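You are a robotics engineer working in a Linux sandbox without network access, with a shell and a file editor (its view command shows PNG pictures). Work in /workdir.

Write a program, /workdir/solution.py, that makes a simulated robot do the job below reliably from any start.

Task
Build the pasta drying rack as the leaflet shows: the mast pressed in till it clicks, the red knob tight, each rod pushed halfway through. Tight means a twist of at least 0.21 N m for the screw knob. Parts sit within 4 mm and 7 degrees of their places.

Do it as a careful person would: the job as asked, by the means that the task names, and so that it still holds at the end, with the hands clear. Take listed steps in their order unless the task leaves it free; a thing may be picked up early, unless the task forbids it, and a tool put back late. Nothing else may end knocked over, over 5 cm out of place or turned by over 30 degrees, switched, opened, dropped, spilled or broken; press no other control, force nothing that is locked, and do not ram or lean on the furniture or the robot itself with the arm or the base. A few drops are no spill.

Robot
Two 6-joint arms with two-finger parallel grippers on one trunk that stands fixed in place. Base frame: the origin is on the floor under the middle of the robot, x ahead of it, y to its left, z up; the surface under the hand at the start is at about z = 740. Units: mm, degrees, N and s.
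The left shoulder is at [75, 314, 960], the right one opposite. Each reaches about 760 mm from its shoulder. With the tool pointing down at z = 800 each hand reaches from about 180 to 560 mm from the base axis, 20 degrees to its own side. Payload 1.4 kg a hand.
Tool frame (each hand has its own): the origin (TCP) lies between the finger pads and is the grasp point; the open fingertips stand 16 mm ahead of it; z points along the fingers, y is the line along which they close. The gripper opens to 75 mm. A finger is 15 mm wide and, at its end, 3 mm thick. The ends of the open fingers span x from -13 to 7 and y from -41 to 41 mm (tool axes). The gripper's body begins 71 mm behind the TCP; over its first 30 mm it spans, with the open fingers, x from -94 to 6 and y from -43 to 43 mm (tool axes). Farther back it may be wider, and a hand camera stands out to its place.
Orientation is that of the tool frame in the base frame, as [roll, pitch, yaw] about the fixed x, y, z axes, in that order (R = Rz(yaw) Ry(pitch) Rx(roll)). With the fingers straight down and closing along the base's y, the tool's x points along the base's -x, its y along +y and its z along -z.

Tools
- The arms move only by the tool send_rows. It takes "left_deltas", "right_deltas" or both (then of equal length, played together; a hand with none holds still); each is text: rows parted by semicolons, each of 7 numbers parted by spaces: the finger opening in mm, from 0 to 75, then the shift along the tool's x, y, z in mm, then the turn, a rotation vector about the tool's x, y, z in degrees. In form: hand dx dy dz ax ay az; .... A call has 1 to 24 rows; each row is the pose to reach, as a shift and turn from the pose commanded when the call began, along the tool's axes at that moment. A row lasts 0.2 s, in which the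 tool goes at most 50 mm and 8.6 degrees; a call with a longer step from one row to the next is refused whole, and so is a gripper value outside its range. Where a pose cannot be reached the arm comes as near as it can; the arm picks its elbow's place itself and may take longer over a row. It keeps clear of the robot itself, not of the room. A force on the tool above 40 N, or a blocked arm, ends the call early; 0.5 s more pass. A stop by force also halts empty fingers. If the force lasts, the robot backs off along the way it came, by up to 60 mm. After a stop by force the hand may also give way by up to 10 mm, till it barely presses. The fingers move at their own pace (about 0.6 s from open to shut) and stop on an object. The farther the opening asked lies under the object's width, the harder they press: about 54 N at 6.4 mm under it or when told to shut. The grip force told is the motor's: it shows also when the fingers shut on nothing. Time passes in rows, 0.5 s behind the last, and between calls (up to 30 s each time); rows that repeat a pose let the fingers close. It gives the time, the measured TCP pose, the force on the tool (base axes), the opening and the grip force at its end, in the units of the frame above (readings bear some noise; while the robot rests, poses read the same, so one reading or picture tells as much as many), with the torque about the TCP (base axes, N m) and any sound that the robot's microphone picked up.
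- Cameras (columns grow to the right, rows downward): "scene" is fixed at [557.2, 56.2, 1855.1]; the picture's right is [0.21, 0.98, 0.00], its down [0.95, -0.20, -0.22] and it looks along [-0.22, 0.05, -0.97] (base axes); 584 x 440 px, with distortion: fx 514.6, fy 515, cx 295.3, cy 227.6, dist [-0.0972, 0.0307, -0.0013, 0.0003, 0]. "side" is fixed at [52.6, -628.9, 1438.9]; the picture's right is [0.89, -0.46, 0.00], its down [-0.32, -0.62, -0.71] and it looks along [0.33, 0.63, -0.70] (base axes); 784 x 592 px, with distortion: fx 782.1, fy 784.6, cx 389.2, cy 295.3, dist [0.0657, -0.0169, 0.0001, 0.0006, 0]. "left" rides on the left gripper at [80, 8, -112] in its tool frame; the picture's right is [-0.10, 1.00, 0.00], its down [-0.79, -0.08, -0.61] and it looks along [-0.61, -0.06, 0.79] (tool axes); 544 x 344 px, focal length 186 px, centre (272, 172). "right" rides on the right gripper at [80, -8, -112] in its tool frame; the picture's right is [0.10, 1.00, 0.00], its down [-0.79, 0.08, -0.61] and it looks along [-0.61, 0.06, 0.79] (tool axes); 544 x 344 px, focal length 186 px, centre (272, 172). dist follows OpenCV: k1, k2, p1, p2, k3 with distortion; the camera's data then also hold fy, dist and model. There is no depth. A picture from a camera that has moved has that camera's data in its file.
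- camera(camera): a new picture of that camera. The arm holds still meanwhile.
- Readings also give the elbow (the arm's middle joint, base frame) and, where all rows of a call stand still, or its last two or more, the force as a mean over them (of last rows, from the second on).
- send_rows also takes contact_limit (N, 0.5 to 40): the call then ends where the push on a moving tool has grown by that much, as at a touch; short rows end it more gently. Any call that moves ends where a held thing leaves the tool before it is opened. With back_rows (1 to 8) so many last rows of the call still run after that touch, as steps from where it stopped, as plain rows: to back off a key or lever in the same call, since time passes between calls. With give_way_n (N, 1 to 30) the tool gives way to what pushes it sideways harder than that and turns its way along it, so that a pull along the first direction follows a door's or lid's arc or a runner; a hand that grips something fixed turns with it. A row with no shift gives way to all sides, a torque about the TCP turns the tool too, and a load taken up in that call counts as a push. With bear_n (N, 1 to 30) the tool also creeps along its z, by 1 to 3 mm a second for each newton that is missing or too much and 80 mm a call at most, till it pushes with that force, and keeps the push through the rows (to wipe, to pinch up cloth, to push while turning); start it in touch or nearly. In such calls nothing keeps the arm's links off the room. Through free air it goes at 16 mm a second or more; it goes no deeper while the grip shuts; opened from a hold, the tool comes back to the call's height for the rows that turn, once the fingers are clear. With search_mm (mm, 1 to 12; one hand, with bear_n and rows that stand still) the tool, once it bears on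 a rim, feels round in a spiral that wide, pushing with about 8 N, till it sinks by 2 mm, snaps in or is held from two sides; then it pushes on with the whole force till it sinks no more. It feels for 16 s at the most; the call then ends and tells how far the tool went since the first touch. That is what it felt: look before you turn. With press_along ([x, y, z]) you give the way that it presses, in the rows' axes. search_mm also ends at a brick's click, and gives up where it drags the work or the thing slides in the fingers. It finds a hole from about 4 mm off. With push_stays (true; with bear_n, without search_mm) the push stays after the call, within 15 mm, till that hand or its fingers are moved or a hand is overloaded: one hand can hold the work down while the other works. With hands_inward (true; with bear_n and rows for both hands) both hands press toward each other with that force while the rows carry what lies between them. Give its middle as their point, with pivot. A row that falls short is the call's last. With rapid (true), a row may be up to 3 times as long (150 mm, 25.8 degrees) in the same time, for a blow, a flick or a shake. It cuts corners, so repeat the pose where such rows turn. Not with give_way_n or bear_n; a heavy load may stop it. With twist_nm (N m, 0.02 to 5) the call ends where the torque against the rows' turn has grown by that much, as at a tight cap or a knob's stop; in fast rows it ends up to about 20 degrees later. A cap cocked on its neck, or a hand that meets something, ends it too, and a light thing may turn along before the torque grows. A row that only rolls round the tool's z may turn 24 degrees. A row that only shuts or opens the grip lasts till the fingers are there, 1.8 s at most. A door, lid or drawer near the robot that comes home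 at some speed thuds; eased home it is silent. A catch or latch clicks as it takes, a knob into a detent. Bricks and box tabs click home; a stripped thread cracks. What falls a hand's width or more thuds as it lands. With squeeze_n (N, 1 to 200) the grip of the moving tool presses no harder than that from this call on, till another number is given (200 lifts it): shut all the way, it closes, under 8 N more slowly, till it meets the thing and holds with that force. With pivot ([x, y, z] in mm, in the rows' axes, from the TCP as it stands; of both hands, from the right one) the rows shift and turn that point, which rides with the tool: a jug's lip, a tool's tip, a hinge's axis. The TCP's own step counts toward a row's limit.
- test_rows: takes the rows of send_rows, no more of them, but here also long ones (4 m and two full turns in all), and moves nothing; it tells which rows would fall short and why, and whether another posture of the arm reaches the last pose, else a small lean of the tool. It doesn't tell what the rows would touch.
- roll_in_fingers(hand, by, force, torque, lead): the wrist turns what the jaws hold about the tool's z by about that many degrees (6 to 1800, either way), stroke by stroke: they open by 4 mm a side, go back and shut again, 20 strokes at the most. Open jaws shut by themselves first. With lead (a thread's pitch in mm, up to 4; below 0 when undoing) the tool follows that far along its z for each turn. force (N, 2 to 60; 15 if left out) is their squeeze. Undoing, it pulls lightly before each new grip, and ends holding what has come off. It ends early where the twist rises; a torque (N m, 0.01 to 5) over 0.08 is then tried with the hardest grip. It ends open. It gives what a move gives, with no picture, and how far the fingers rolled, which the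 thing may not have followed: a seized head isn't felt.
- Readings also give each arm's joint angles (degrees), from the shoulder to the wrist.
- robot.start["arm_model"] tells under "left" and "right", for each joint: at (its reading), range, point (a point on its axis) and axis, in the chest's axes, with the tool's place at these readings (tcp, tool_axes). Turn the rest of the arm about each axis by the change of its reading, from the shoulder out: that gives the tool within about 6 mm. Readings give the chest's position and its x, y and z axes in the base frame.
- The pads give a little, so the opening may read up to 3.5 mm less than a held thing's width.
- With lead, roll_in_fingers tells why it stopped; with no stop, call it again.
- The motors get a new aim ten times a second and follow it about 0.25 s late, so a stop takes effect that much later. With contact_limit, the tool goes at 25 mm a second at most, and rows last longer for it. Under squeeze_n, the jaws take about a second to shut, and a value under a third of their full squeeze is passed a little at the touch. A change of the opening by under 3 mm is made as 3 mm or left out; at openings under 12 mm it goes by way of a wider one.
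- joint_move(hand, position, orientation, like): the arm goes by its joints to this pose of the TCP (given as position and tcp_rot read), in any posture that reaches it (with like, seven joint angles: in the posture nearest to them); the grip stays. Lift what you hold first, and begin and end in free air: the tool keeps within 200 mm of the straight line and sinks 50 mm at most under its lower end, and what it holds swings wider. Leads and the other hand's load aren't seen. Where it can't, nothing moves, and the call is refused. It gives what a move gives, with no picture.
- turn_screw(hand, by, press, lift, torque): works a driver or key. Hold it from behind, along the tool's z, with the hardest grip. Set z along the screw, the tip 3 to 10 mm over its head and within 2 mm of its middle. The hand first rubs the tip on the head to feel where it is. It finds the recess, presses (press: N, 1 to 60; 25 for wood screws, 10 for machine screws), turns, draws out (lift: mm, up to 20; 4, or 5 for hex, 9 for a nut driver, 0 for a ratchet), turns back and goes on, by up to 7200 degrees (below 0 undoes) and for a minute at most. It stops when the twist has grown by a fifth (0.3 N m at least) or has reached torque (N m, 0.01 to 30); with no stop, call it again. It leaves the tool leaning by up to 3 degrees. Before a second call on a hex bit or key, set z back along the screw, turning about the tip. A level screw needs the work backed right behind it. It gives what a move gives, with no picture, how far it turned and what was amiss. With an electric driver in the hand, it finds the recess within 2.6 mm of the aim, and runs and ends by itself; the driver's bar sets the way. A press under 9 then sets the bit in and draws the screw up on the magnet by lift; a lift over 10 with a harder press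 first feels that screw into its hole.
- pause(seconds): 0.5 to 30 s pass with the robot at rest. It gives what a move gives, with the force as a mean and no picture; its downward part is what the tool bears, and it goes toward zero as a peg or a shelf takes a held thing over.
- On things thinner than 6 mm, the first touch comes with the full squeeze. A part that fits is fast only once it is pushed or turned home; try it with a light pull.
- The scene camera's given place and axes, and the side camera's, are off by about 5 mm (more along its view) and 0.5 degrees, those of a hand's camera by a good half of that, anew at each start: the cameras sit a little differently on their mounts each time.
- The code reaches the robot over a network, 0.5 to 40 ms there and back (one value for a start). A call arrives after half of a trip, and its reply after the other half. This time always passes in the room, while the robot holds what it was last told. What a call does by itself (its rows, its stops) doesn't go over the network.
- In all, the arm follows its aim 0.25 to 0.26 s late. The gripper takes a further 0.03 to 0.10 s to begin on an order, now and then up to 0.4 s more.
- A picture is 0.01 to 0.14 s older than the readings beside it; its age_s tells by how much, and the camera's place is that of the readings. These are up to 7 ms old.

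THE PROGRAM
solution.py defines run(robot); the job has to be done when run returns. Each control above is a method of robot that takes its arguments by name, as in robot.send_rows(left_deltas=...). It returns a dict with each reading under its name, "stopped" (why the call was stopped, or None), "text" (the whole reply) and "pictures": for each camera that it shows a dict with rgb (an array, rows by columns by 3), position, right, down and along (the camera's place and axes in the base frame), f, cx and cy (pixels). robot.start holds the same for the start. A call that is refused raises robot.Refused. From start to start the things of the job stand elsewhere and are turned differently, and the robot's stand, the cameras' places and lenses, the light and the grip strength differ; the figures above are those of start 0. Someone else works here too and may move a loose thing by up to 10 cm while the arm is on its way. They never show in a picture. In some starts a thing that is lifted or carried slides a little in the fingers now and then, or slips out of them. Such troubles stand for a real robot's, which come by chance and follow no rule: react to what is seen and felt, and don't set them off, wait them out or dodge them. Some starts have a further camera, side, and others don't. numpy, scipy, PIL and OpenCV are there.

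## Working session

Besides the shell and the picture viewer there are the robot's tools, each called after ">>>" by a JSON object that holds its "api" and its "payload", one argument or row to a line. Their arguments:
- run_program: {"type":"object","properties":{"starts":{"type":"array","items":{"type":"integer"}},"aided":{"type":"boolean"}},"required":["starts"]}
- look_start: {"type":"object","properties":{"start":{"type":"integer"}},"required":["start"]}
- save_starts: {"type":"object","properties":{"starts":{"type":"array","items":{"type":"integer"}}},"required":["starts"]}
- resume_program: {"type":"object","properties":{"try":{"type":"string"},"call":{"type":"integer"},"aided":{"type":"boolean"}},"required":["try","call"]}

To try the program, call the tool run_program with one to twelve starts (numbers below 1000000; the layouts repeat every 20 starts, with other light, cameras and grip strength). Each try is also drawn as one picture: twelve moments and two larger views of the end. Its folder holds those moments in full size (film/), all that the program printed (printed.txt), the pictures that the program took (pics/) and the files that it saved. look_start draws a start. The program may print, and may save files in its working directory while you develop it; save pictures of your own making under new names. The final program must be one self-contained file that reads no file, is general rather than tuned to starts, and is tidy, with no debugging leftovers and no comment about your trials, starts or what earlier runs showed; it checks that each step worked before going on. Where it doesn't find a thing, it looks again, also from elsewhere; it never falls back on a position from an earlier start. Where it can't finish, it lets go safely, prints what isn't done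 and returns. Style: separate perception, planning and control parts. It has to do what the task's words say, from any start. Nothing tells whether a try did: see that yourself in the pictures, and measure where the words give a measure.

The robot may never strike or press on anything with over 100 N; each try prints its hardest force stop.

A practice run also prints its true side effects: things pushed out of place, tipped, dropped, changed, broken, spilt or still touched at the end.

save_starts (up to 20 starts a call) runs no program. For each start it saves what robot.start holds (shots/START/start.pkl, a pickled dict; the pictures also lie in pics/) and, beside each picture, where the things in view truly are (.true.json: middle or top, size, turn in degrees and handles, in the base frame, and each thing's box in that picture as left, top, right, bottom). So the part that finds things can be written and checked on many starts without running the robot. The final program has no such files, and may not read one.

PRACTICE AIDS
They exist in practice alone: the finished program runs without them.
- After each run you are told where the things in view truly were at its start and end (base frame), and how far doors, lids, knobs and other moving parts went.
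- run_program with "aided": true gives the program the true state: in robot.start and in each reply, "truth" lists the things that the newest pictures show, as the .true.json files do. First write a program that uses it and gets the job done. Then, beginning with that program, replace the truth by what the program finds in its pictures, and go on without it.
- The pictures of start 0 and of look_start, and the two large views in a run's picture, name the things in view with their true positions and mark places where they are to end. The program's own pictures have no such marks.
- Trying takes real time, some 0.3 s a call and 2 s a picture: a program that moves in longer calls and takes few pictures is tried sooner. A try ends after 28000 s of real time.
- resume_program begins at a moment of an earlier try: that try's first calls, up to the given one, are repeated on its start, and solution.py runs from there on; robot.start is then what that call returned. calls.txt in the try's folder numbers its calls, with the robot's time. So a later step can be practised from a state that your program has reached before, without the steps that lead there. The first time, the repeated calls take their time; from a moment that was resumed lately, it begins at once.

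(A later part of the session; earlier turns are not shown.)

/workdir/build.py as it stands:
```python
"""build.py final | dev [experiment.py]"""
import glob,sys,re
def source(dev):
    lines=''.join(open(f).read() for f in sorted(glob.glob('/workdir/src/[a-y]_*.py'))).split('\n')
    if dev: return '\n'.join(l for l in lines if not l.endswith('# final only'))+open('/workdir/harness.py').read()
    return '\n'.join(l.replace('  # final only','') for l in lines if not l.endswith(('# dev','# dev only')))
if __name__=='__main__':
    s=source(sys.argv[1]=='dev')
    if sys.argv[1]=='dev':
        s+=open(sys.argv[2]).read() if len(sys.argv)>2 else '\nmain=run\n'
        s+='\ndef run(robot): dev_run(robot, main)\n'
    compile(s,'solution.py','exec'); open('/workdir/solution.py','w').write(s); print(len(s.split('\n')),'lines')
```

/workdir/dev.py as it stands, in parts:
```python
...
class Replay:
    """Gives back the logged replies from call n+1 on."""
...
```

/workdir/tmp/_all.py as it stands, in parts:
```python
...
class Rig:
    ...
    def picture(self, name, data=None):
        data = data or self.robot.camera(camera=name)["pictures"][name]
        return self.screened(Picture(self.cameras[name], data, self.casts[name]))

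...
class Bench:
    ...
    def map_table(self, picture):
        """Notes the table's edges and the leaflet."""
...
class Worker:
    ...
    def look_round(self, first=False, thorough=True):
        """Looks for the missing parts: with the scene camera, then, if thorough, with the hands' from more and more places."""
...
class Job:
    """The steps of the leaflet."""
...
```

View /workdir/tmp/m.png

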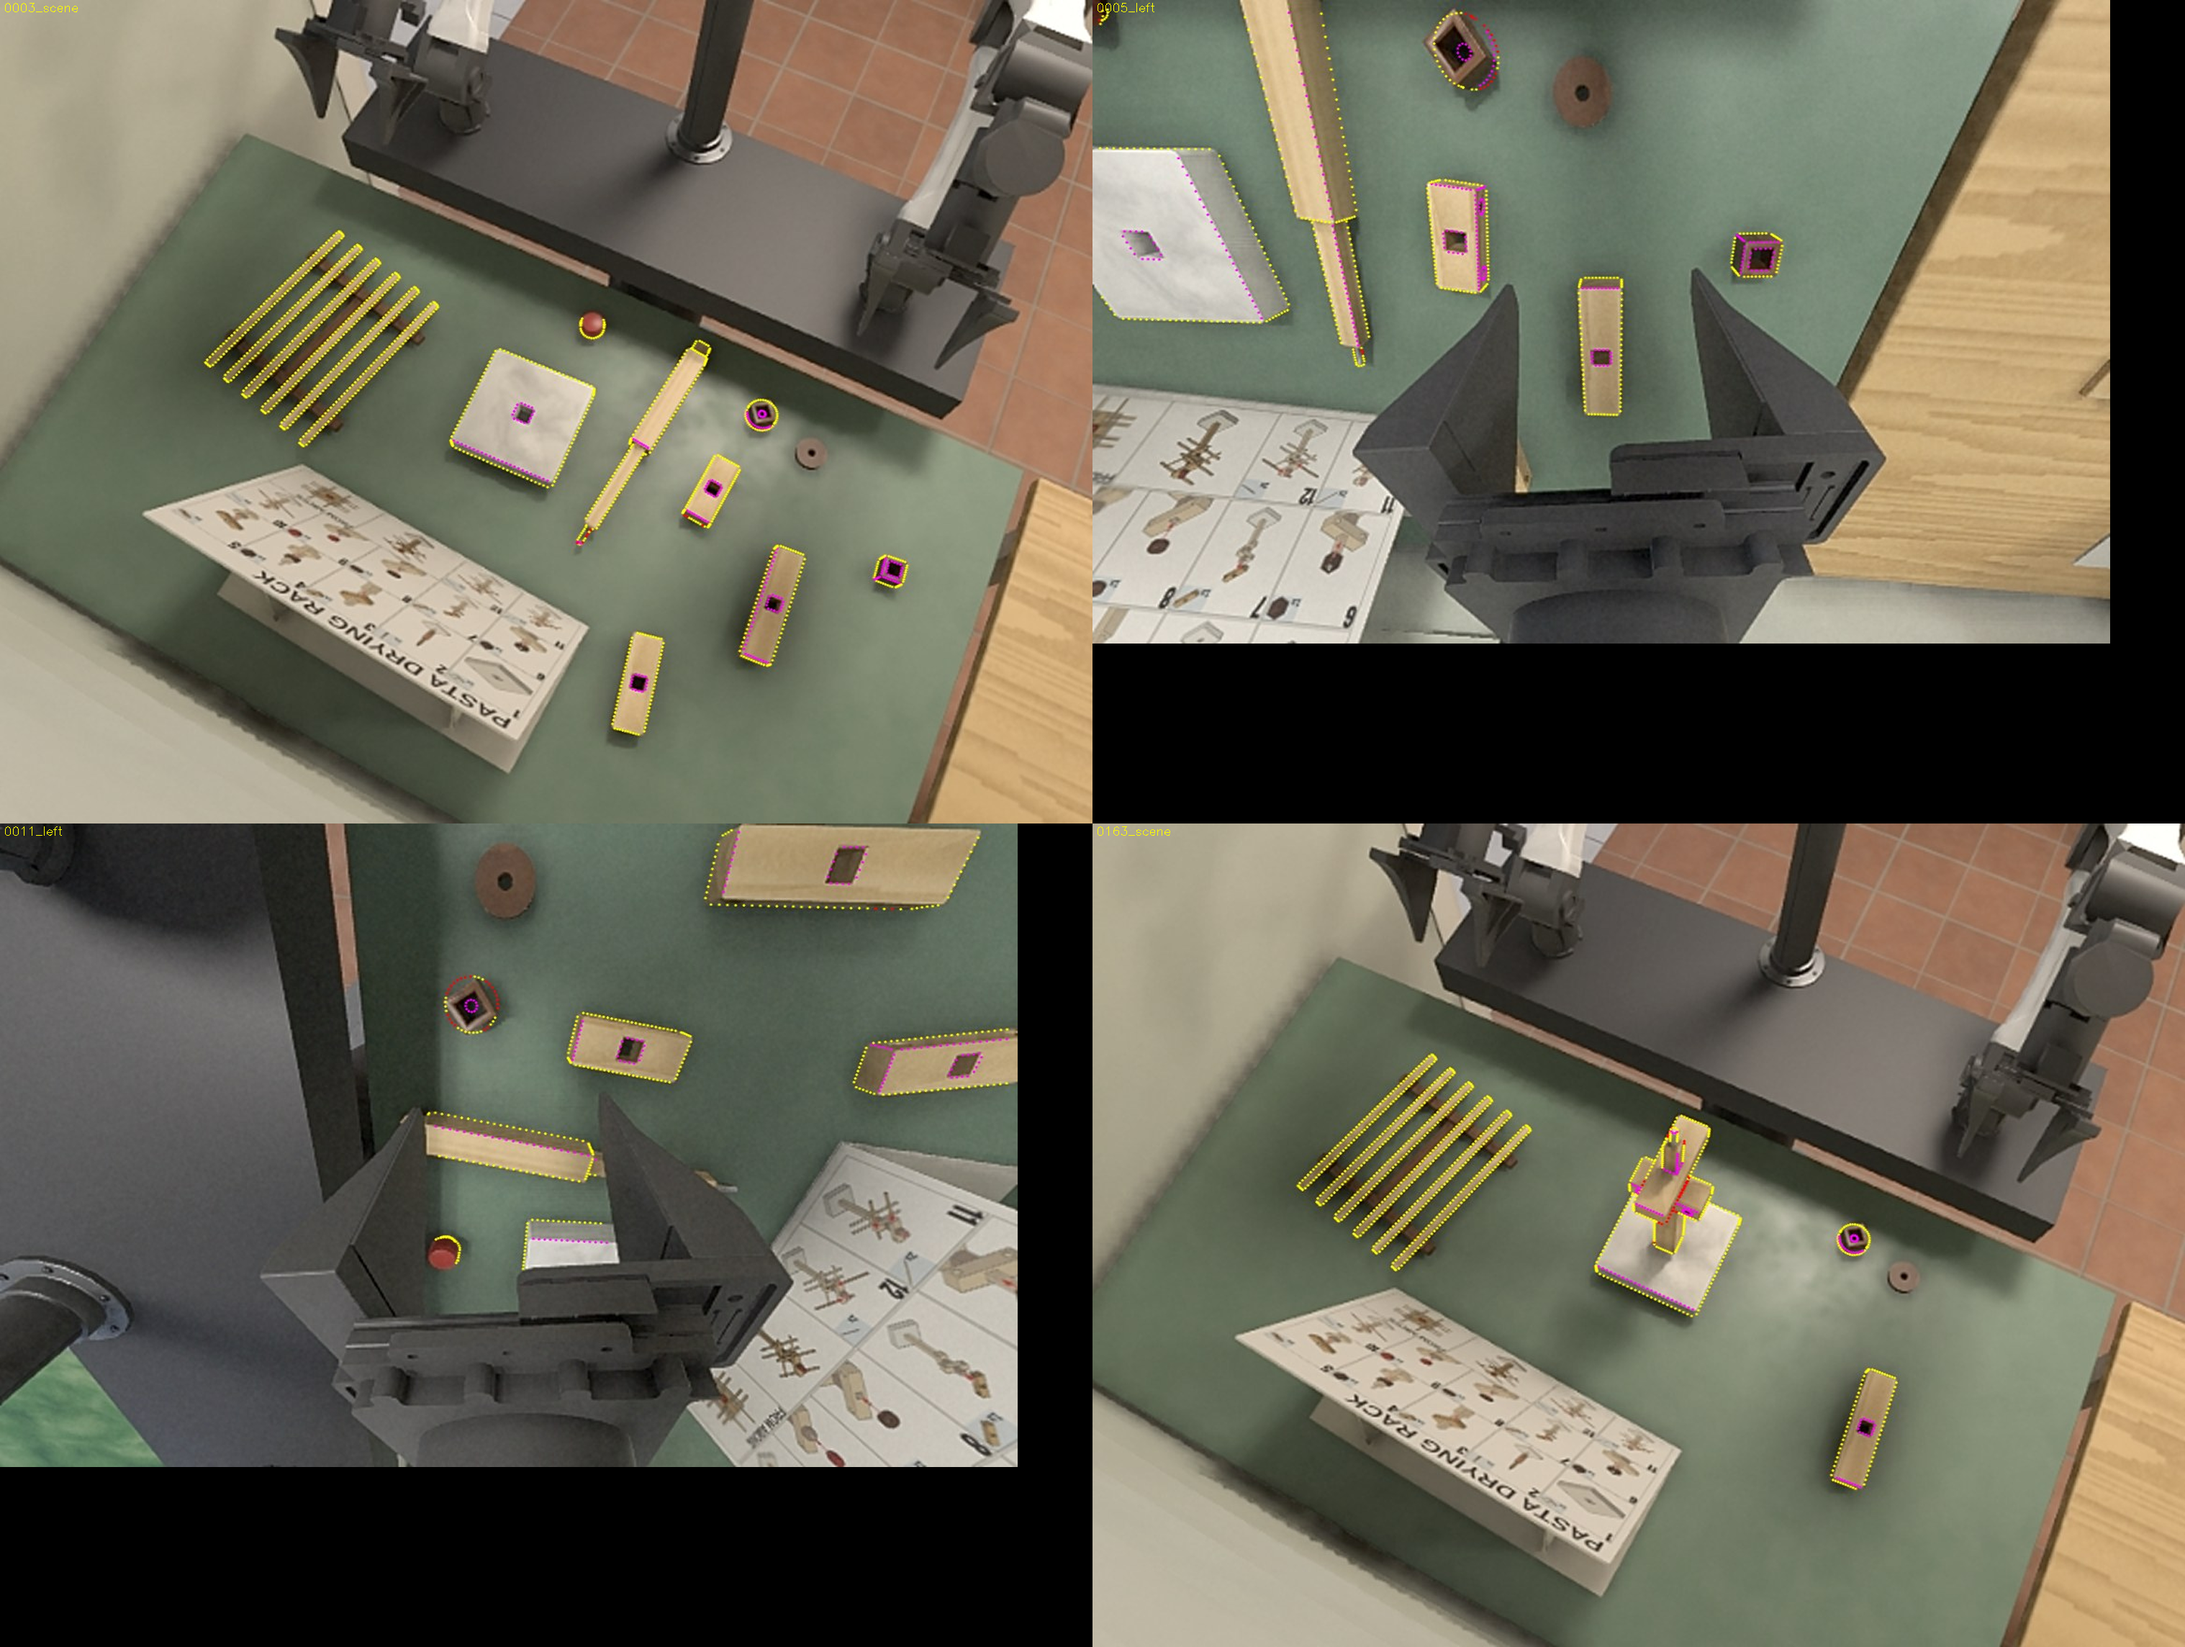

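```bash
cd /workdir && sed -n 1,260p src/d_vision.py
```

```text
# =====================================================================================
# Perception: pictures, edges and the fitting of poses to them
# =====================================================================================

MAT_TINT = np.array([-0.185, 0.185])
OUTLINE_BIAS = 0.15


def ramp(value, low, high):
    return np.clip((value - low) / (high - low), 0, 1)


def tints(rgb):
    """Log ratios red/green and green/blue, and log brightness."""
    logs = np.log(cv2.GaussianBlur(rgb, (0, 0), 0.7) + 4)
    return logs[..., 0] - logs[..., 1], logs[..., 1] - logs[..., 2], logs.mean(-1)


def colour_cast(rgb):
    """A camera's colour cast, taken from the green table top."""
    red, yellow, light = tints(np.asarray(rgb, np.float32))
    green = (yellow - red > 0.26) & (red < -0.06) & (yellow < 0.4) & (light > 3.8)
    return np.median([red[green], yellow[green]], axis=1) - MAT_TINT if green.sum() > 2000 else np.zeros(2)


def given_pose(data):
    axes = Rotation.from_matrix(np.column_stack([data["right"], data["down"], data["along"]])).as_matrix()
    return frame(data["position"], *axes.T)


class Picture:
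    """A picture with its lens. Its pose has x to the right, y down and z along the view."""

    def __init__(self, camera, data, cast=(0.0, 0.0)):
        self.camera, self.pose = camera, camera.pose
        self.focal = np.array([data["f"], data.get("fy", data["f"])], float)
        self.centre = np.array([data["cx"], data["cy"]], float) - 0.5
        self.dist = np.asarray(data.get("dist", np.zeros(5)), float)
        self.rgb = np.asarray(data["rgb"], np.float32)
        self.size = np.array(self.rgb.shape[1::-1])
        red, yellow, self.light = tints(self.rgb)
        self.red, self.yellow = red - np.float32(cast[0]), yellow - np.float32(cast[1])
        self.screens = []
        self._maps = {}

    def frozen(self):
        """The picture with a camera that no fit moves."""
        picture = copy.copy(self)
        picture.camera, picture.screens = Frame(self.pose), [body.at(body.pose) for body in self.screens]
        return picture

    def blank(self):
        """The picture's lens alone, to tell what the camera would see."""
        picture = copy.copy(self)
        picture.rgb = picture.red = picture.yellow = picture.light = picture._maps = None
        return picture

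    def bare(self):
        picture = copy.copy(self)
        picture.screens = []
        return picture

    def likeness(self, material, blur=0.0):
        """Per pixel, from 0 to 1: how much it looks like the material."""
        if (material, blur) not in self._maps:
            red, yellow, light = self.red, self.yellow, self.light
            if blur:
                like = cv2.GaussianBlur(self.likeness(material), (0, 0), blur)
            elif material == WOOD:
                like = (ramp(red, -0.03, 0.05) * ramp(red + yellow, 0.2, 0.33) * ramp(red - 0.25 * yellow, 0.2, 0.13)
                        * ramp(light, 2.9, 3.4))
            elif material == BROWN:
                like = (ramp(red, 0.04, 0.18) * ramp(red - 0.25 * yellow + 0.12 * (4.2 - light), 0.06, 0.15)
                        * ramp(red - yellow, 0.42, 0.25) * ramp(light, 5.0, 4.7))
                fringe = cv2.dilate(cv2.blur(like, (2, 2)), np.ones((5, 5))) * ramp(red, -0.06, 0.04) * ramp(light, 5.0, 4.7)
                like = np.maximum(like, fringe)
            elif material == RED:
                like = ramp(red - 0.6 * yellow, 0.15, 0.4)
            elif material == MARBLE:
                like = ramp(yellow - red, 0.27, 0.15) * ramp(red + yellow, 0.33, 0.2) * ramp(light, 4.1, 4.6)
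            elif material == BLACK:
                like = ramp(np.hypot(red, yellow), 0.2, 0.1) * ramp(light, 4.75, 4.4)
            elif material == MAT:
                like = ramp(red, -0.04, -0.11) * ramp(yellow - red, 0.12, 0.24)
            else:
                like = np.full(red.shape, 0.5)
            self._maps[material, blur] = like.astype(np.float32)
        return self._maps[material, blur]

    def pixels(self, local):
        xy = local[..., :2] / np.maximum(local[..., 2:], 1e-3)
        if self.dist.any():
            k1, k2, p1, p2, k3 = self.dist
            x, y = np.clip(xy[..., 0], -3, 3), np.clip(xy[..., 1], -3, 3)
            r2 = x * x + y * y
            s = np.minimum(r2, 1.2)
            gain = 1 + s * (k1 + s * (k2 + s * k3))
            xy = np.stack([x * gain + 2 * p1 * x * y + p2 * (r2 + 2 * x * x),
                           y * gain + p1 * (r2 + 2 * y * y) + 2 * p2 * x * y], -1)
        return np.clip(xy * self.focal + self.centre, -3e3, 3e3)

    def project(self, points):
        """Pixels of points, and whether they lie in the picture."""
        local = (points - self.pose[:3, 3]) @ self.pose[:3, :3]
        pixels = self.pixels(local)
        return pixels, (local[..., 2] > 15) & ((pixels > 3) & (pixels < self.size - 4)).all(-1)

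    def slopes(self, points):
        """Pixels of points, and their change for a millimetre along each base axis."""
        pixels = self.project(points[:, None] + np.vstack([np.zeros(3), np.eye(3) * 0.01]))[0]
        return pixels[:, 0], (pixels[:, 1:] - pixels[:, :1]) * 100

    def rays(self, pixels):
        lens = np.array([[self.focal[0], 0, self.centre[0]], [0, self.focal[1], self.centre[1]], [0, 0, 1]])
        xy = cv2.undistortPoints(np.asarray(pixels, float).reshape(-1, 1, 2), lens, self.dist).reshape(-1, 2)
        return np.column_stack([xy, np.ones(len(xy))]) @ self.pose[:3, :3].T

    def on_plane(self, pixels, height):
        rays = self.rays(pixels)
        return self.pose[:3, 3] + rays * ((height - self.pose[2, 3]) / np.minimum(rays[:, 2:], -1e-3))


def lookup(image, pixels):
    pixels = np.ascontiguousarray(pixels, np.float32)
    return cv2.remap(image, pixels, None, cv2.INTER_LINEAR, borderMode=cv2.BORDER_REPLICATE)


def hidden(eye, points, bodies, grow=-0.6):
    """Which points some body hides from the eye."""
    covered = np.zeros(len(points), bool)
    if not len(points):
        return covered
    ways = points - eye
    lengths = (ways * ways).sum(1)
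    for body in bodies:
        pose = body.pose
        for solid in body.shape.solids:
            to_middle = place(pose, solid.middle) - eye
            along = ways @ to_middle
            share = np.clip(along / lengths, 0, 1)
            miss = share * (share * lengths - 2 * along) + to_middle @ to_middle
            near = np.flatnonzero((miss < (solid.radius + abs(grow)) ** 2) & ~covered)
            if len(near):
                back = inverse(pose)
                covered[near] = solid.entry(place(back, eye), place(back, points[near]), grow) < 1
    return covered


class Edges:
    """The edge samples of some bodies that a picture should show, and the edges that it does show near them."""

    def __init__(self, picture, bodies, others=()):
        self.picture, self.bodies = picture, list(bodies)
        columns = [np.concatenate(c) for c in zip(*(self._facing(k, body) for k, body in enumerate(self.bodies)))]
        eye = picture.pose[:3, 3]
        keep = ~hidden(eye, columns[0], self.bodies + [b for b in others if b not in self.bodies])
        keep[keep] = ~hidden(eye, columns[0][keep], picture.screens, 1.5)
        points, self.local, along, out, self.outline, self.inner, self.material, self.owner = (c[keep] for c in columns)
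        self.pixels, slopes = picture.slopes(points)
        tangent = unit(np.einsum("nk,nkd->nd", along, slopes))
        self.normal = tangent[:, ::-1] * (1, -1)
        self.normal *= np.sign(np.einsum("nk,nkd,nd->n", out, slopes, self.normal))[:, None]

    def _facing(self, number, body):
        shape, pose = body.shape, body.pose
        to_eye = unit(place(inverse(pose), self.picture.pose[:3, 3]) - shape.point)
        front_a, front_b = (to_eye * shape.face_a).sum(1), (to_eye * shape.face_b).sum(1)
        lesser, greater = np.minimum(front_a, front_b), np.maximum(front_a, front_b)
        corner, limb = unit(shape.face_a + shape.face_b), shape.side != 0
        out = unit(cross(shape.along, to_eye))
        out *= np.where(limb, shape.side, np.sign((out * corner).sum(1) + 1e-9))[:, None]
        crease = ~limb & ~shape.inner & (lesser > 0.15)
        outline = limb | (~shape.inner & (lesser < 0.02) & (greater > 0.02))
        local = shape.point + np.where(crease[:, None], corner, out) * shape.radius[:, None]
        points = place(pose, local)
        use = (crease | outline | (shape.inner & (front_a > 0.3))) & (np.abs((to_eye * shape.along).sum(1)) < 0.97)
        use &= self.picture.project(points)[1]
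        return (points[use], local[use], shape.along[use] @ pose[:3, :3].T, out[use] @ pose[:3, :3].T, outline[use],
                shape.inner[use], shape.materials[use], np.full(use.sum(), number))

    def __len__(self):
        return len(self.owner)

    def points(self):
        poses = np.array([body.pose for body in self.bodies])[self.owner]
        return np.einsum("nij,nj->ni", poses[:, :3, :3], self.local) + poses[:, :3, 3]

    def likeness(self, pixels, blur=0.0, chosen=slice(None)):
        """How much the picture looks like each sample's material at pixels[sample, :]."""
        like, materials = np.zeros(pixels.shape[:2], np.float32), self.material[chosen]
        for material in np.unique(materials):
            like[materials == material] = lookup(self.picture.likeness(material, blur), pixels[materials == material])
        return like

    def search(self, reach):
        """Notes the three likeliest edges within reach of each sample: their offsets and their merits."""
        if not len(self):
            self.merit = self.found = np.zeros((0, 3))
            return
        steps = np.arange(-reach - 2.5, reach + 2.6, 0.5)
        line = self.pixels[:, None] + steps[:, None] * self.normal[:, None]
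        aside = (self.normal[:, ::-1] * (0.8, -0.8))[:, None]
        colour = sum(lookup(self.picture.rgb, line + k * aside) for k in (-1, 0, 1)) / 3
        change = colour[:, 2:] + np.roll(colour, -1, 1)[:, 2:] * 0.5 - colour[:, :-2] - np.roll(colour, 1, 1)[:, :-2] * 0.5
        grey = change.mean(-1, keepdims=True)
        strength = np.sqrt(grey[..., 0] ** 2 + 1.5 * ((change - grey) ** 2).sum(-1))
        like = self.likeness(line)
        before, here, after = strength[:, 3:-5], strength[:, 4:-4], strength[:, 5:-3]
        inside, outside = np.maximum(like[:, 2:-8], like[:, :-10]), np.minimum(like[:, 8:-2], like[:, 10:])
        fitting = np.where(self.outline[:, None], (0.08 + inside) * (1.08 - 0.75 * outside),
                           np.where(self.inner[:, None], 0.4 * inside, 0.5 * np.minimum(inside, outside)))
        fitting[self.material == STEEL] = 0.5
        contrast = here / (0.12 * colour.mean(-1)[:, 5:-5] + 6)
        merit = np.where((here >= before) & (here > after), fitting * contrast ** 2 / (1 + contrast ** 2), 0)
        offset = steps[5:-5] + 0.25 * (after - before) / np.maximum(2 * here - before - after, 1e-3)
        best = np.argsort(-merit, axis=1)[:, :3]
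        self.merit = np.take_along_axis(merit, best, 1)
        self.found = np.where(self.merit > 0, np.take_along_axis(offset, best, 1), 0)

    def misses(self, spread):
        """Per sample: its distance in pixels from its edge, the trust in that, and the distance's slope."""
        points = self.points()
        pixels, slopes = self.picture.slopes(points)
        gaps = (((pixels - self.pixels) * self.normal).sum(1) - OUTLINE_BIAS * self.outline)[:, None] - self.found
        odds = self.merit * np.exp(-0.5 * (gaps / spread) ** 2)
        total = odds.sum(1) + 1e-9
        trust = total / (total + 0.12) * (odds * self.merit).sum(1) / total
        return (odds * gaps).sum(1) / total, trust, np.einsum("nkd,nd->nk", slopes, self.normal), points

    def _outline_of(self, bodies):
        numbers = [number for number, body in enumerate(self.bodies) if body in bodies or not bodies]
        return self.outline & (self.material != STEEL) & np.isin(self.owner, numbers)

    def support(self, *bodies):
        """The share of the bodies' (or of all) outline samples that lie on a fitting edge, and how many such samples there are."""
        mine = self._outline_of(bodies)
        return ((self.misses(0.7)[1][mine] > 0.1).mean(), int(mine.sum())) if mine.any() else (0.0, 0)

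    def belies(self, body):
        """Whether the table top shows where the body is thought to be."""
        (share, count), mine = self.support(body), self._outline_of([body])
        if share >= 0.4 or count < 16 or np.ptp(self.pixels[mine], axis=0).max() < 12:
            return False
        return lookup(self.picture.likeness(MAT), (self.pixels - 2 * self.normal)[mine, None]).mean() > 0.3


def evidence(found, bodies):
    """How well the edges that were found bear out the bodies' poses: about the number of samples for them less those against."""
    total = 0.0
    for edges, body in itertools.product(found, bodies):
        if len(edges) and body in edges.bodies:
            mine = (edges.owner == edges.bodies.index(body)) & (edges.material != STEEL)
            hits = np.minimum(edges.misses(0.6)[1] / np.where(edges.outline, 0.25, 0.12), 1)
            total += np.where(edges.outline, hits - 0.5, 0.7 * hits - 0.2)[mine].sum()
    return total


class Estimator:
```

```bash
cd /workdir && cat harness.py | head -120; cat > tmp/q1.py <<'E'
from dev import *
r=Replay('027_start67'); Dev.n=r.first-1 if False else 0
Dev.level=2
j=Job(r)
import os; os.chdir('/workdir/tmp')
class Stop(BaseException): pass
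f=j.fitter; f.bench.map_table(f.rig.picture("scene", r.start["pictures"]["scene"]))
f.look_round(first=True,thorough=False)
E
./py tmp/q1.py 2>&1 | grep -v "rod\|block" | cut -c1-150 | head -50
```

```text
# ---- development harness (not part of the final program) ----
import builtins, pickle, traceback, time, os, io, sys
np.set_printoptions(precision=2, suppress=True, linewidth=220, formatter={'float': lambda v: '%.2f' % v})
class _Dev:
    log = None; robot = None; calls = None; first = 0; traces = []; level = 1; pics = True; snaps = True; n = 0; t = 0; start = None
def note(*a, level=1):
    if level <= _Dev.level:
        builtins.print('%4d %6.1f' % (_Dev.n, _Dev.t), *[('%.2f' % v if isinstance(v, float) else str(v).replace('np.float64', '')) for v in a], file=_Dev.log or sys.stdout, flush=True)
def show(edges, estimator):
    p = edges.picture; name = getattr(p, 'tag', 'x')
    if len(edges):
        note('  pic', name, 'sup %.2f/%d' % edges.support(), ' '.join('%s:%.2f/%d' % (b.kind[:5], *edges.support(b)) for b in edges.bodies if edges.support(b)[1] > 5 and edges.support(b)[0] < .8))
    if _Dev.pics:
        s = 2; im = cv2.resize((255 * (p.rgb / 255) ** 0.75).astype(np.uint8)[:, :, ::-1], None, fx=s, fy=s, interpolation=cv2.INTER_CUBIC)
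        if len(edges):
            trust = edges.misses(0.7)[1]
            for u, o, w in zip(p.project(edges.points())[0], edges.outline, trust):
                cv2.circle(im, tuple(np.round(((u + 0.5) * s - 0.5) * 16).astype(int)), 12, (0, 0, 255) if o and w < .1 else (0, 255, 255) if o else (255, 0, 255), -1, cv2.LINE_AA, 4)
        os.makedirs('fit', exist_ok=True); cv2.imwrite('fit/%s.jpg' % name, im, [1, 88])
def trace(arm, start, wanted, free):
    _Dev.traces.append((_Dev.n, arm.side, start, wanted, arm.hand.motors, arm.aim, arm.ways, free, arm.held and arm.held.kind, arm.carrying(arm.hand.angles)))
class _Robot:
    def __init__(s, robot): s.r = robot; s.start = robot.start; s.Refused = robot.Refused
    def __getattr__(s, name):
        def call(**k):
            o = getattr(s.r, name)(**k); _Dev.n += 1; _Dev.t = o.get('t', _Dev.t); pickle.dump((name, k, o), _Dev.calls); _Dev.first = _Dev.first or _Dev.n
            if o.get('stopped') or 'short' in o['text']: note('!!', ' | '.join(l for l in o['text'].split('\n') if 'stop' in l or 'short' in l))
            for l in o['text'].split('\n'):
                if any(w in l for w in ('sound', 'heard', 'click', 'thud', 'crack')): note('SOUND', l, [k for k in o if not k.startswith(('left', 'right', 'chest'))])
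            return o
        return call
_picture = Rig.picture
def _tagged(self, name, data=None):
    p = _picture(self, name, data); p.tag = '%04d_%s' % (_Dev.n, name); return p
Rig.picture = _tagged
def _shared():
    return {**{'shape' + k: v for k, v in SHAPES.items()}, **{'lie%d' % k: v for k, v in enumerate(LIES)}, 'stand': STAND}
def save_state(job, name, quiet=False):
    ids = {id(v): k for k, v in _shared().items()}
    class P(pickle.Pickler):
        def persistent_id(s, o):
            if isinstance(o, _Robot) or type(o).__name__ == 'Replay': return 'robot'
            if isinstance(o, type) and globals().get(o.__name__) is o: return 'class:' + o.__name__
            return ids.get(id(o))
    os.makedirs('st', exist_ok=True)
    with open(('st/%s.pkl' if quiet else 'state_%s.pkl') % name, 'wb') as f: P(f).dump((job, _Dev.n))
    if not quiet: note('STATE', name, 'call', _Dev.n)
def load_state(path, robot):
    table = {**_shared(), 'robot': robot}
    class U(pickle.Unpickler):
        def persistent_load(s, k): return globals()[k[6:]] if k.startswith('class:') else table[k]
    job, _Dev.n = U(open(path, 'rb')).load(); return job
def _snap(cls, name):
    inner = getattr(cls, name)
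    def outer(self, *a, **k):
        if _Dev.log and _Dev.snaps: save_state((self, name, a, k), '%04d_%s' % (_Dev.n, name), True)
        return inner(self, *a, **k)
    setattr(cls, name, outer)
for _n in ('inspect', 'confirm'): _snap(Worker, _n)
def dev_run(robot, main):
    _Dev.calls = open('log.pkl', 'wb'); pickle.dump(robot.start, _Dev.calls); _Dev.log = open('log.txt', 'w'); t = time.process_time(); w = time.time()
    try: main(_Robot(robot))
    except BaseException: note(traceback.format_exc()); builtins.print('CRASH', traceback.format_exc()[-300:])
    note('END cpu %.0f real %.0f' % (time.process_time() - t, time.time() - w))
    _Dev.calls.close(); open('first.txt', 'w').write(str(_Dev.first)); note('mem', __import__('resource').getrusage(0).ru_maxrss // 1024); pickle.dump(_Dev.traces, open('traces.pkl', 'wb'))
   3    0.0    offer foot True [370.33 -41.39 754.99] [0.85 1.00 0.88 0.95]
   3    0.0    offer mast True [331.89 111.56 754.00] [0.95 0.99 0.80 0.73]
   3    0.0    offer mast True [357.91 -325.69 754.00] [0.54 0.42 0.80 0.32]
   3    0.0    offer spacer True [355.43 456.92 753.00] [0.96 1.00 1.00 0.86]
   3    0.0    offer spacer True [232.49 235.96 753.00] [0.95 1.00 1.00 0.54]
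   3    0.0    offer spacer True [459.26 339.32 753.00] [0.79 0.48 0.81 0.37]
   3    0.0    offer collar True [228.43 236.79 744.50] [0.86 1.00 0.92 0.57]
   3    0.0    offer collar True [351.81 459.39 744.50] [0.75 0.89 0.83 0.81]
   3    0.0    offer knob True [211.87 -16.93 753.00] [0.99 0.90 0.80 0.68]
   3    0.0    offer spacer True [590.77 589.76 753.00] [0.68 0.21 0.12 0.30]
   3    0.0    offer spacer True [539.73 589.19 753.00] [0.67 0.24 0.38 0.29]
   3    0.0 found spacer [355.43 456.92 753.00] True
   3    0.0 found foot [370.33 -41.39 755.00] True
   3    0.0 found mast [331.89 111.56 754.00] True
   3    0.0 found knob [211.87 -16.93 753.00] True
   3    0.0 found collar [228.43 236.79 744.50] True
   3    0.0   pic 0003_scene sup 1.00/1255 
```

```bash
cd /workdir; grep -l "find_parts\|\.search(" tmp/*.py | head -20; cat tmp/dry.py | head -80
```

```text
tmp/_all.py
tmp/f20.py
tmp/f21.py
tmp/f23.py
tmp/fake.py
tmp/old_vision.py
tmp/v9.py
# kinematic dry run of the whole job on true places: finds planning failures
from dev import *
import time, traceback
Dev.pics=False; Dev.level=0; G['save_state']=lambda *a,**k:None
VERB=os.environ.get('V')
def dry(s,stop=99):
    st,j,tr=shot(s); w=j.fitter; b=w.bench; out=[]; T=time.process_time()
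    for a in w.arms: a.hand.set_motors(a.hand.motors_for(FOLDED+((60 if a.side=='left' else -60),0,0,0,0,0)))
    st2=shot(s)[1].fitter; st2.bench.map_table(st2.rig.picture('scene',st['pictures']['scene'])); b.table,b.leaflet=st2.bench.table,st2.bench.leaflet
    if s%20 in (1,7): b.leaflet=Body('leaflet',shift(575,-80,740)@rot_y(30))
    things=[]
    for f in glob.glob(f'/workdir/shots/{s}/pics/*.true.json'):
        d=json.load(open(f))
        for t in truth_bodies(d['things'] if isinstance(d,dict) else d):
            if not any(np.linalg.norm(t.middle-u.middle)<5 for u in things): things.append(t)
    for t in things:
        b.parts.append(t); b.lay(t,[l for l in LIES if l.kind==t.kind][0],t.pose if t.kind not in('mast','rod') else t.pose)
        if t.kind in ('mast','rod'): pass
    rods=b.loose('rod'); mid=np.mean([r.middle for r in rods],0); b.rest=Body('rod rest',shift(*mid[:2],TABLE_Z)@rot_z(heading(rods[0].pose[:3,2])+90))
    if b.missing: out.append('MISSING %s'%b.missing)
    def say(*a): 
        out.append(' '.join('%.0f'%x if isinstance(x,float) else str(x) for x in a))
        if VERB: print('   ',out[-1],flush=True)
    def follow(a,wp,*x,**k):
        wp=np.array(wp).reshape(-1,6)
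        if np.isnan(wp).any(): raise Setback('out of reach (nan)')
        if a.hand.leeway(wp).min()<-0.5: say('!limit',[f.name for f in traceback.extract_stack()[-4:-1]],a.hand.leeway(wp).min())
        a.hand.set_motors(a.hand.motors_for(wp[-1])); a.hand.set_motors(a.hand.motors_for(wp[-1])); a.hand.opening=a.opening or a.hand.opening
    Arm.follow=follow; Arm.slacken=lambda a:None; Arm.trim=lambda a,p,*x,**k: follow(a,[a.hand.angles_for(p)])
    def opening(a,o): a.opening=o; a.hand.opening=o or 30
    Arm.set_opening=opening
    def close_on(w,a,tool,width,name): follow(a,[a.hand.angles_for(tool)]); a.opening=0; a.hand.opening=width
    Worker.close_on=close_on; Worker.confirm=lambda *a:True; Worker.inspect=lambda *a:True; Worker.survey=lambda *a:None; Worker.look_round=lambda w,*a,**k:[w.park(a) for a in w.arms if not a.held]
    Bench.observe=lambda *a,**k:[]; Bench.foresee=lambda b,arm,angles,joint,p,c:np.arange(len(p))*1.0+1
    def nt(*a,level=1):
        if a[0]=='take': say('take',a[1][:6],a[2][0],a[3])
        elif a[0]=='approach': say('->',a[2][0],a[3],'stop%.0f'%a[5] if a[5]>1 else '')
        elif a[0]=='goal': say('goal',a[1].round(),a[2],'from',a[4][:2].round(),a[5],a[6],a[7] and '%.0f %s'%a[7])
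        elif a[0]=='set down': say('SET',a[3][:2].round())
        elif a[0]=='stroke': say('stroke',a[1][0],a[3],a[4][0]-a[4][1])
        elif str(a[0]).startswith('SETBACK'): say('\n   ',*a)
    G['note']=nt
    def press(w,a,joint): w.advance(a,joint,5); w.release(a,joint)
    G['sees']=lambda *a,**k:True; Bench.lose=lambda *a:None
    Fitter.press=press; Fitter.draw_tight=lambda *a:0.5; Fitter.run_down=lambda w,a,knob,s: setattr(knob,'offset',shift(0,0,-1)@knob.offset) or True
    if not hasattr(Worker,'drag0'): Worker.drag0=Worker.drag
    Worker.drag=lambda w,p,d:(say('DRAG',p.kind,p.middle[:2].round(),d.way[:2].round(),d.score,d.force),w.drag0(p,d))
    G['TRIES']=2; G['print']=lambda *a:say('\n   ',*a)
    if stop<99:
        steps=list(j.steps())[:stop]; j.steps=lambda: steps
    try: j.do()
    except Exception: say(traceback.format_exc())
    print(s,"cpu %.0f"%(time.process_time()-T),"|".join(out).replace('| ->','->'),flush=True)
    return j
if __name__=='__main__':
    for s in map(int,sys.argv[1:]): dry(s)
```

```bash
cd /workdir && grep -v "STATE\|trials" runs/027_start74/log.txt | cut -c1-200 | awk '$1>=25 && $1<=80'; sed -n 35,80p runs/027_start74/calls.txt | cut -c1-150
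```

```text
  25   55.6 grip width 30.60 31.60
  27   57.6   pic 0027_left sup 0.96/705 foot:0.77/56
  27   57.6 in hand [1.56 0.51 3.56 -0.02 16.20 -0.03] [1.00 20.00]
  27   57.6 set down knob -0.52 [510.00 306.00 740.00]
  29   62.8   pic 0029_left sup 0.88/148 foot:0.00/7 short:0.71/7 space:0.70/23
  29   62.8 in hand [-0.20 -0.21 -0.16 0.14 0.03 -0.03] [1.00 20.00]
  35   70.3   pic 0035_left sup 0.95/163 foot:0.30/10
  35   70.3 DONE make room for the rack
  35   70.3 take mast left -13.77 [-7.28 0.01 149.05] [-0.26 0.01 -0.97]
  38   73.9   pic 0038_left sup 0.98/565 
  41   77.8 at grip [0.23 -0.50 -0.24 -0.13 -0.13 0.09]
  42   79.0 grip width 27.50 28.00
  44   80.7   pic 0044_left sup 0.99/516 
  44   80.7 in hand [0.30 0.20 -2.93 0.18 0.86 -0.01] [1.00 52.00]
  44   80.7 approach mast left -10.69 stop 0.00 [359.07 57.10 900.80] [0.96 0.16 -0.24]
  45   86.5 doubts [0.86 1.28 1.81]
  48   92.9   pic 0047_left sup 0.72/54 mast:0.72/54
  48   92.9   pic 0048_right sup 0.99/325 
  48   92.9 in hand [-0.52 -0.08 3.70 -0.24 -1.01 -0.11] [0.72 54.00 1.00 41.00]
  48   92.9   align True 37.28 [4.55 -0.72 0.00 -0.56 -1.00 0.08] [0.48 0.43]
  52   96.7   pic 0051_left sup 0.86/65 
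  52   96.7   pic 0052_right sup 0.98/321 
  52   96.7 in hand [-0.07 -0.03 -0.30 0.10 -0.07 0.01] [0.83 52.00 0.93 41.00]
  52   96.7   align True 2.68 [-0.13 -0.29 0.00 -0.26 0.09 0.22] [0.40 0.39]
  53   99.0   push 0.0 N left 13.23 [-0.77 -0.48 0.00 -0.19 0.07 0.04] [-0.19 0.57 0.41 -1.95 -0.71 0.78]
  54  100.3   push 0.0 N left 7.67 [0.13 0.28 0.00 -0.22 -0.05 0.06] [0.09 0.73 0.18 -1.49 -0.89 0.59]
  55  101.8   push 8.0 N left 0.73 [-1.13 -0.13 0.00 0.21 0.41 -0.21] [-0.11 1.57 0.65 4.89 2.59 0.61]
  56  103.6   push 14.0 N left 1.58 [0.12 -2.09 0.00 0.04 -0.63 0.10] [0.10 3.74 3.41 6.88 6.34 0.40]
  57  104.3 !! left hand out of reach, approached as far as the arm can: row 1 (row 1: the arm would meet the robot's body; short by 8.0 mm and 2.0 degrees)
  57  104.3 SOUND heard: snap ['stopped', 'text', 't', 'heard', 'pictures']
  60  108.5 SETBACK at 'press the mast in': out of reach  ['attempt', 'raise_mast', 'mount', 'press', 'push_on', 'line', 'follow', 'send']
  63  112.0 approach mast left -12.37 stop 0.00 [363.94 66.07 901.25] [0.16 -0.95 -0.26]
  65  122.2 doubts [0.61 1.03 2.00]
  68  127.6   rack pushed? [-41.66 -51.69 -45.76]
  68  127.6   pic 0067_left sup 0.87/419 foot:0.00/12 rod:0.67/66
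  68  127.6   pic 0068_right sup 0.70/319 foot:0.00/86 space:0.62/26
  68  127.6 poor 0 strays ['foot']
  68  127.6   pic 0067_left sup 0.89/407 rod:0.67/66
  68  127.6   pic 0068_right sup 0.96/233 space:0.62/26
  68  127.6 in hand [4.34 -0.03 -59.14 0.03 20.31 0.21] [0.86 56.00 1.00 26.00]
  70  127.6   pic 0069_left sup 0.91/402 
  70  127.6   pic 0070_right sup 0.97/229 space:0.72/25
  70  127.6 in hand [-0.22 -0.07 -0.51 0.09 0.04 -0.01] [0.87 52.00 1.00 26.00]
  74  143.5 SETBACK at 'press the mast in': the rack has been moved  ['attempt', 'raise_mast', 'mount', 'enter', 'align', 'look']
35 70.3 s camera
36 71.6 s send_rows
37 73.9 s send_rows
38 74.0 s camera
39 75.6 s send_rows
40 77.1 s send_rows
41 77.8 s send_rows
42 79.0 s send_rows
43 80.7 s send_rows
44 80.7 s camera
45 86.5 s send_rows
46 92.9 s send_rows
47 92.9 s camera
48 93.0 s camera
49 95.9 s send_rows
50 96.7 s send_rows
51 96.7 s camera
52 96.7 s camera
53 99.0 s send_rows
54 100.3 s send_rows
55 101.8 s send_rows
56 103.6 s send_rows
57 104.3 s send_rows
58 105.1 s joint_move
59 105.8 s send_rows
60 108.5 s send_rows
61 109.5 s send_rows
62 111.2 s send_rows
63 112.0 s send_rows
64 117.0 s send_rows
65 122.2 s send_rows
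66 127.6 s send_rows
67 127.6 s camera
68 127.6 s camera
69 129.0 s camera
70 129.0 s camera
71 130.7 s send_rows
72 135.1 s send_rows
73 139.4 s send_rows
74 143.5 s send_rows
75 144.2 s send_rows
76 146.2 s send_rows
77 146.9 s send_rows
78 150.2 s send_rows
79 153.3 s send_rows
80 157.9 s send_rows
```

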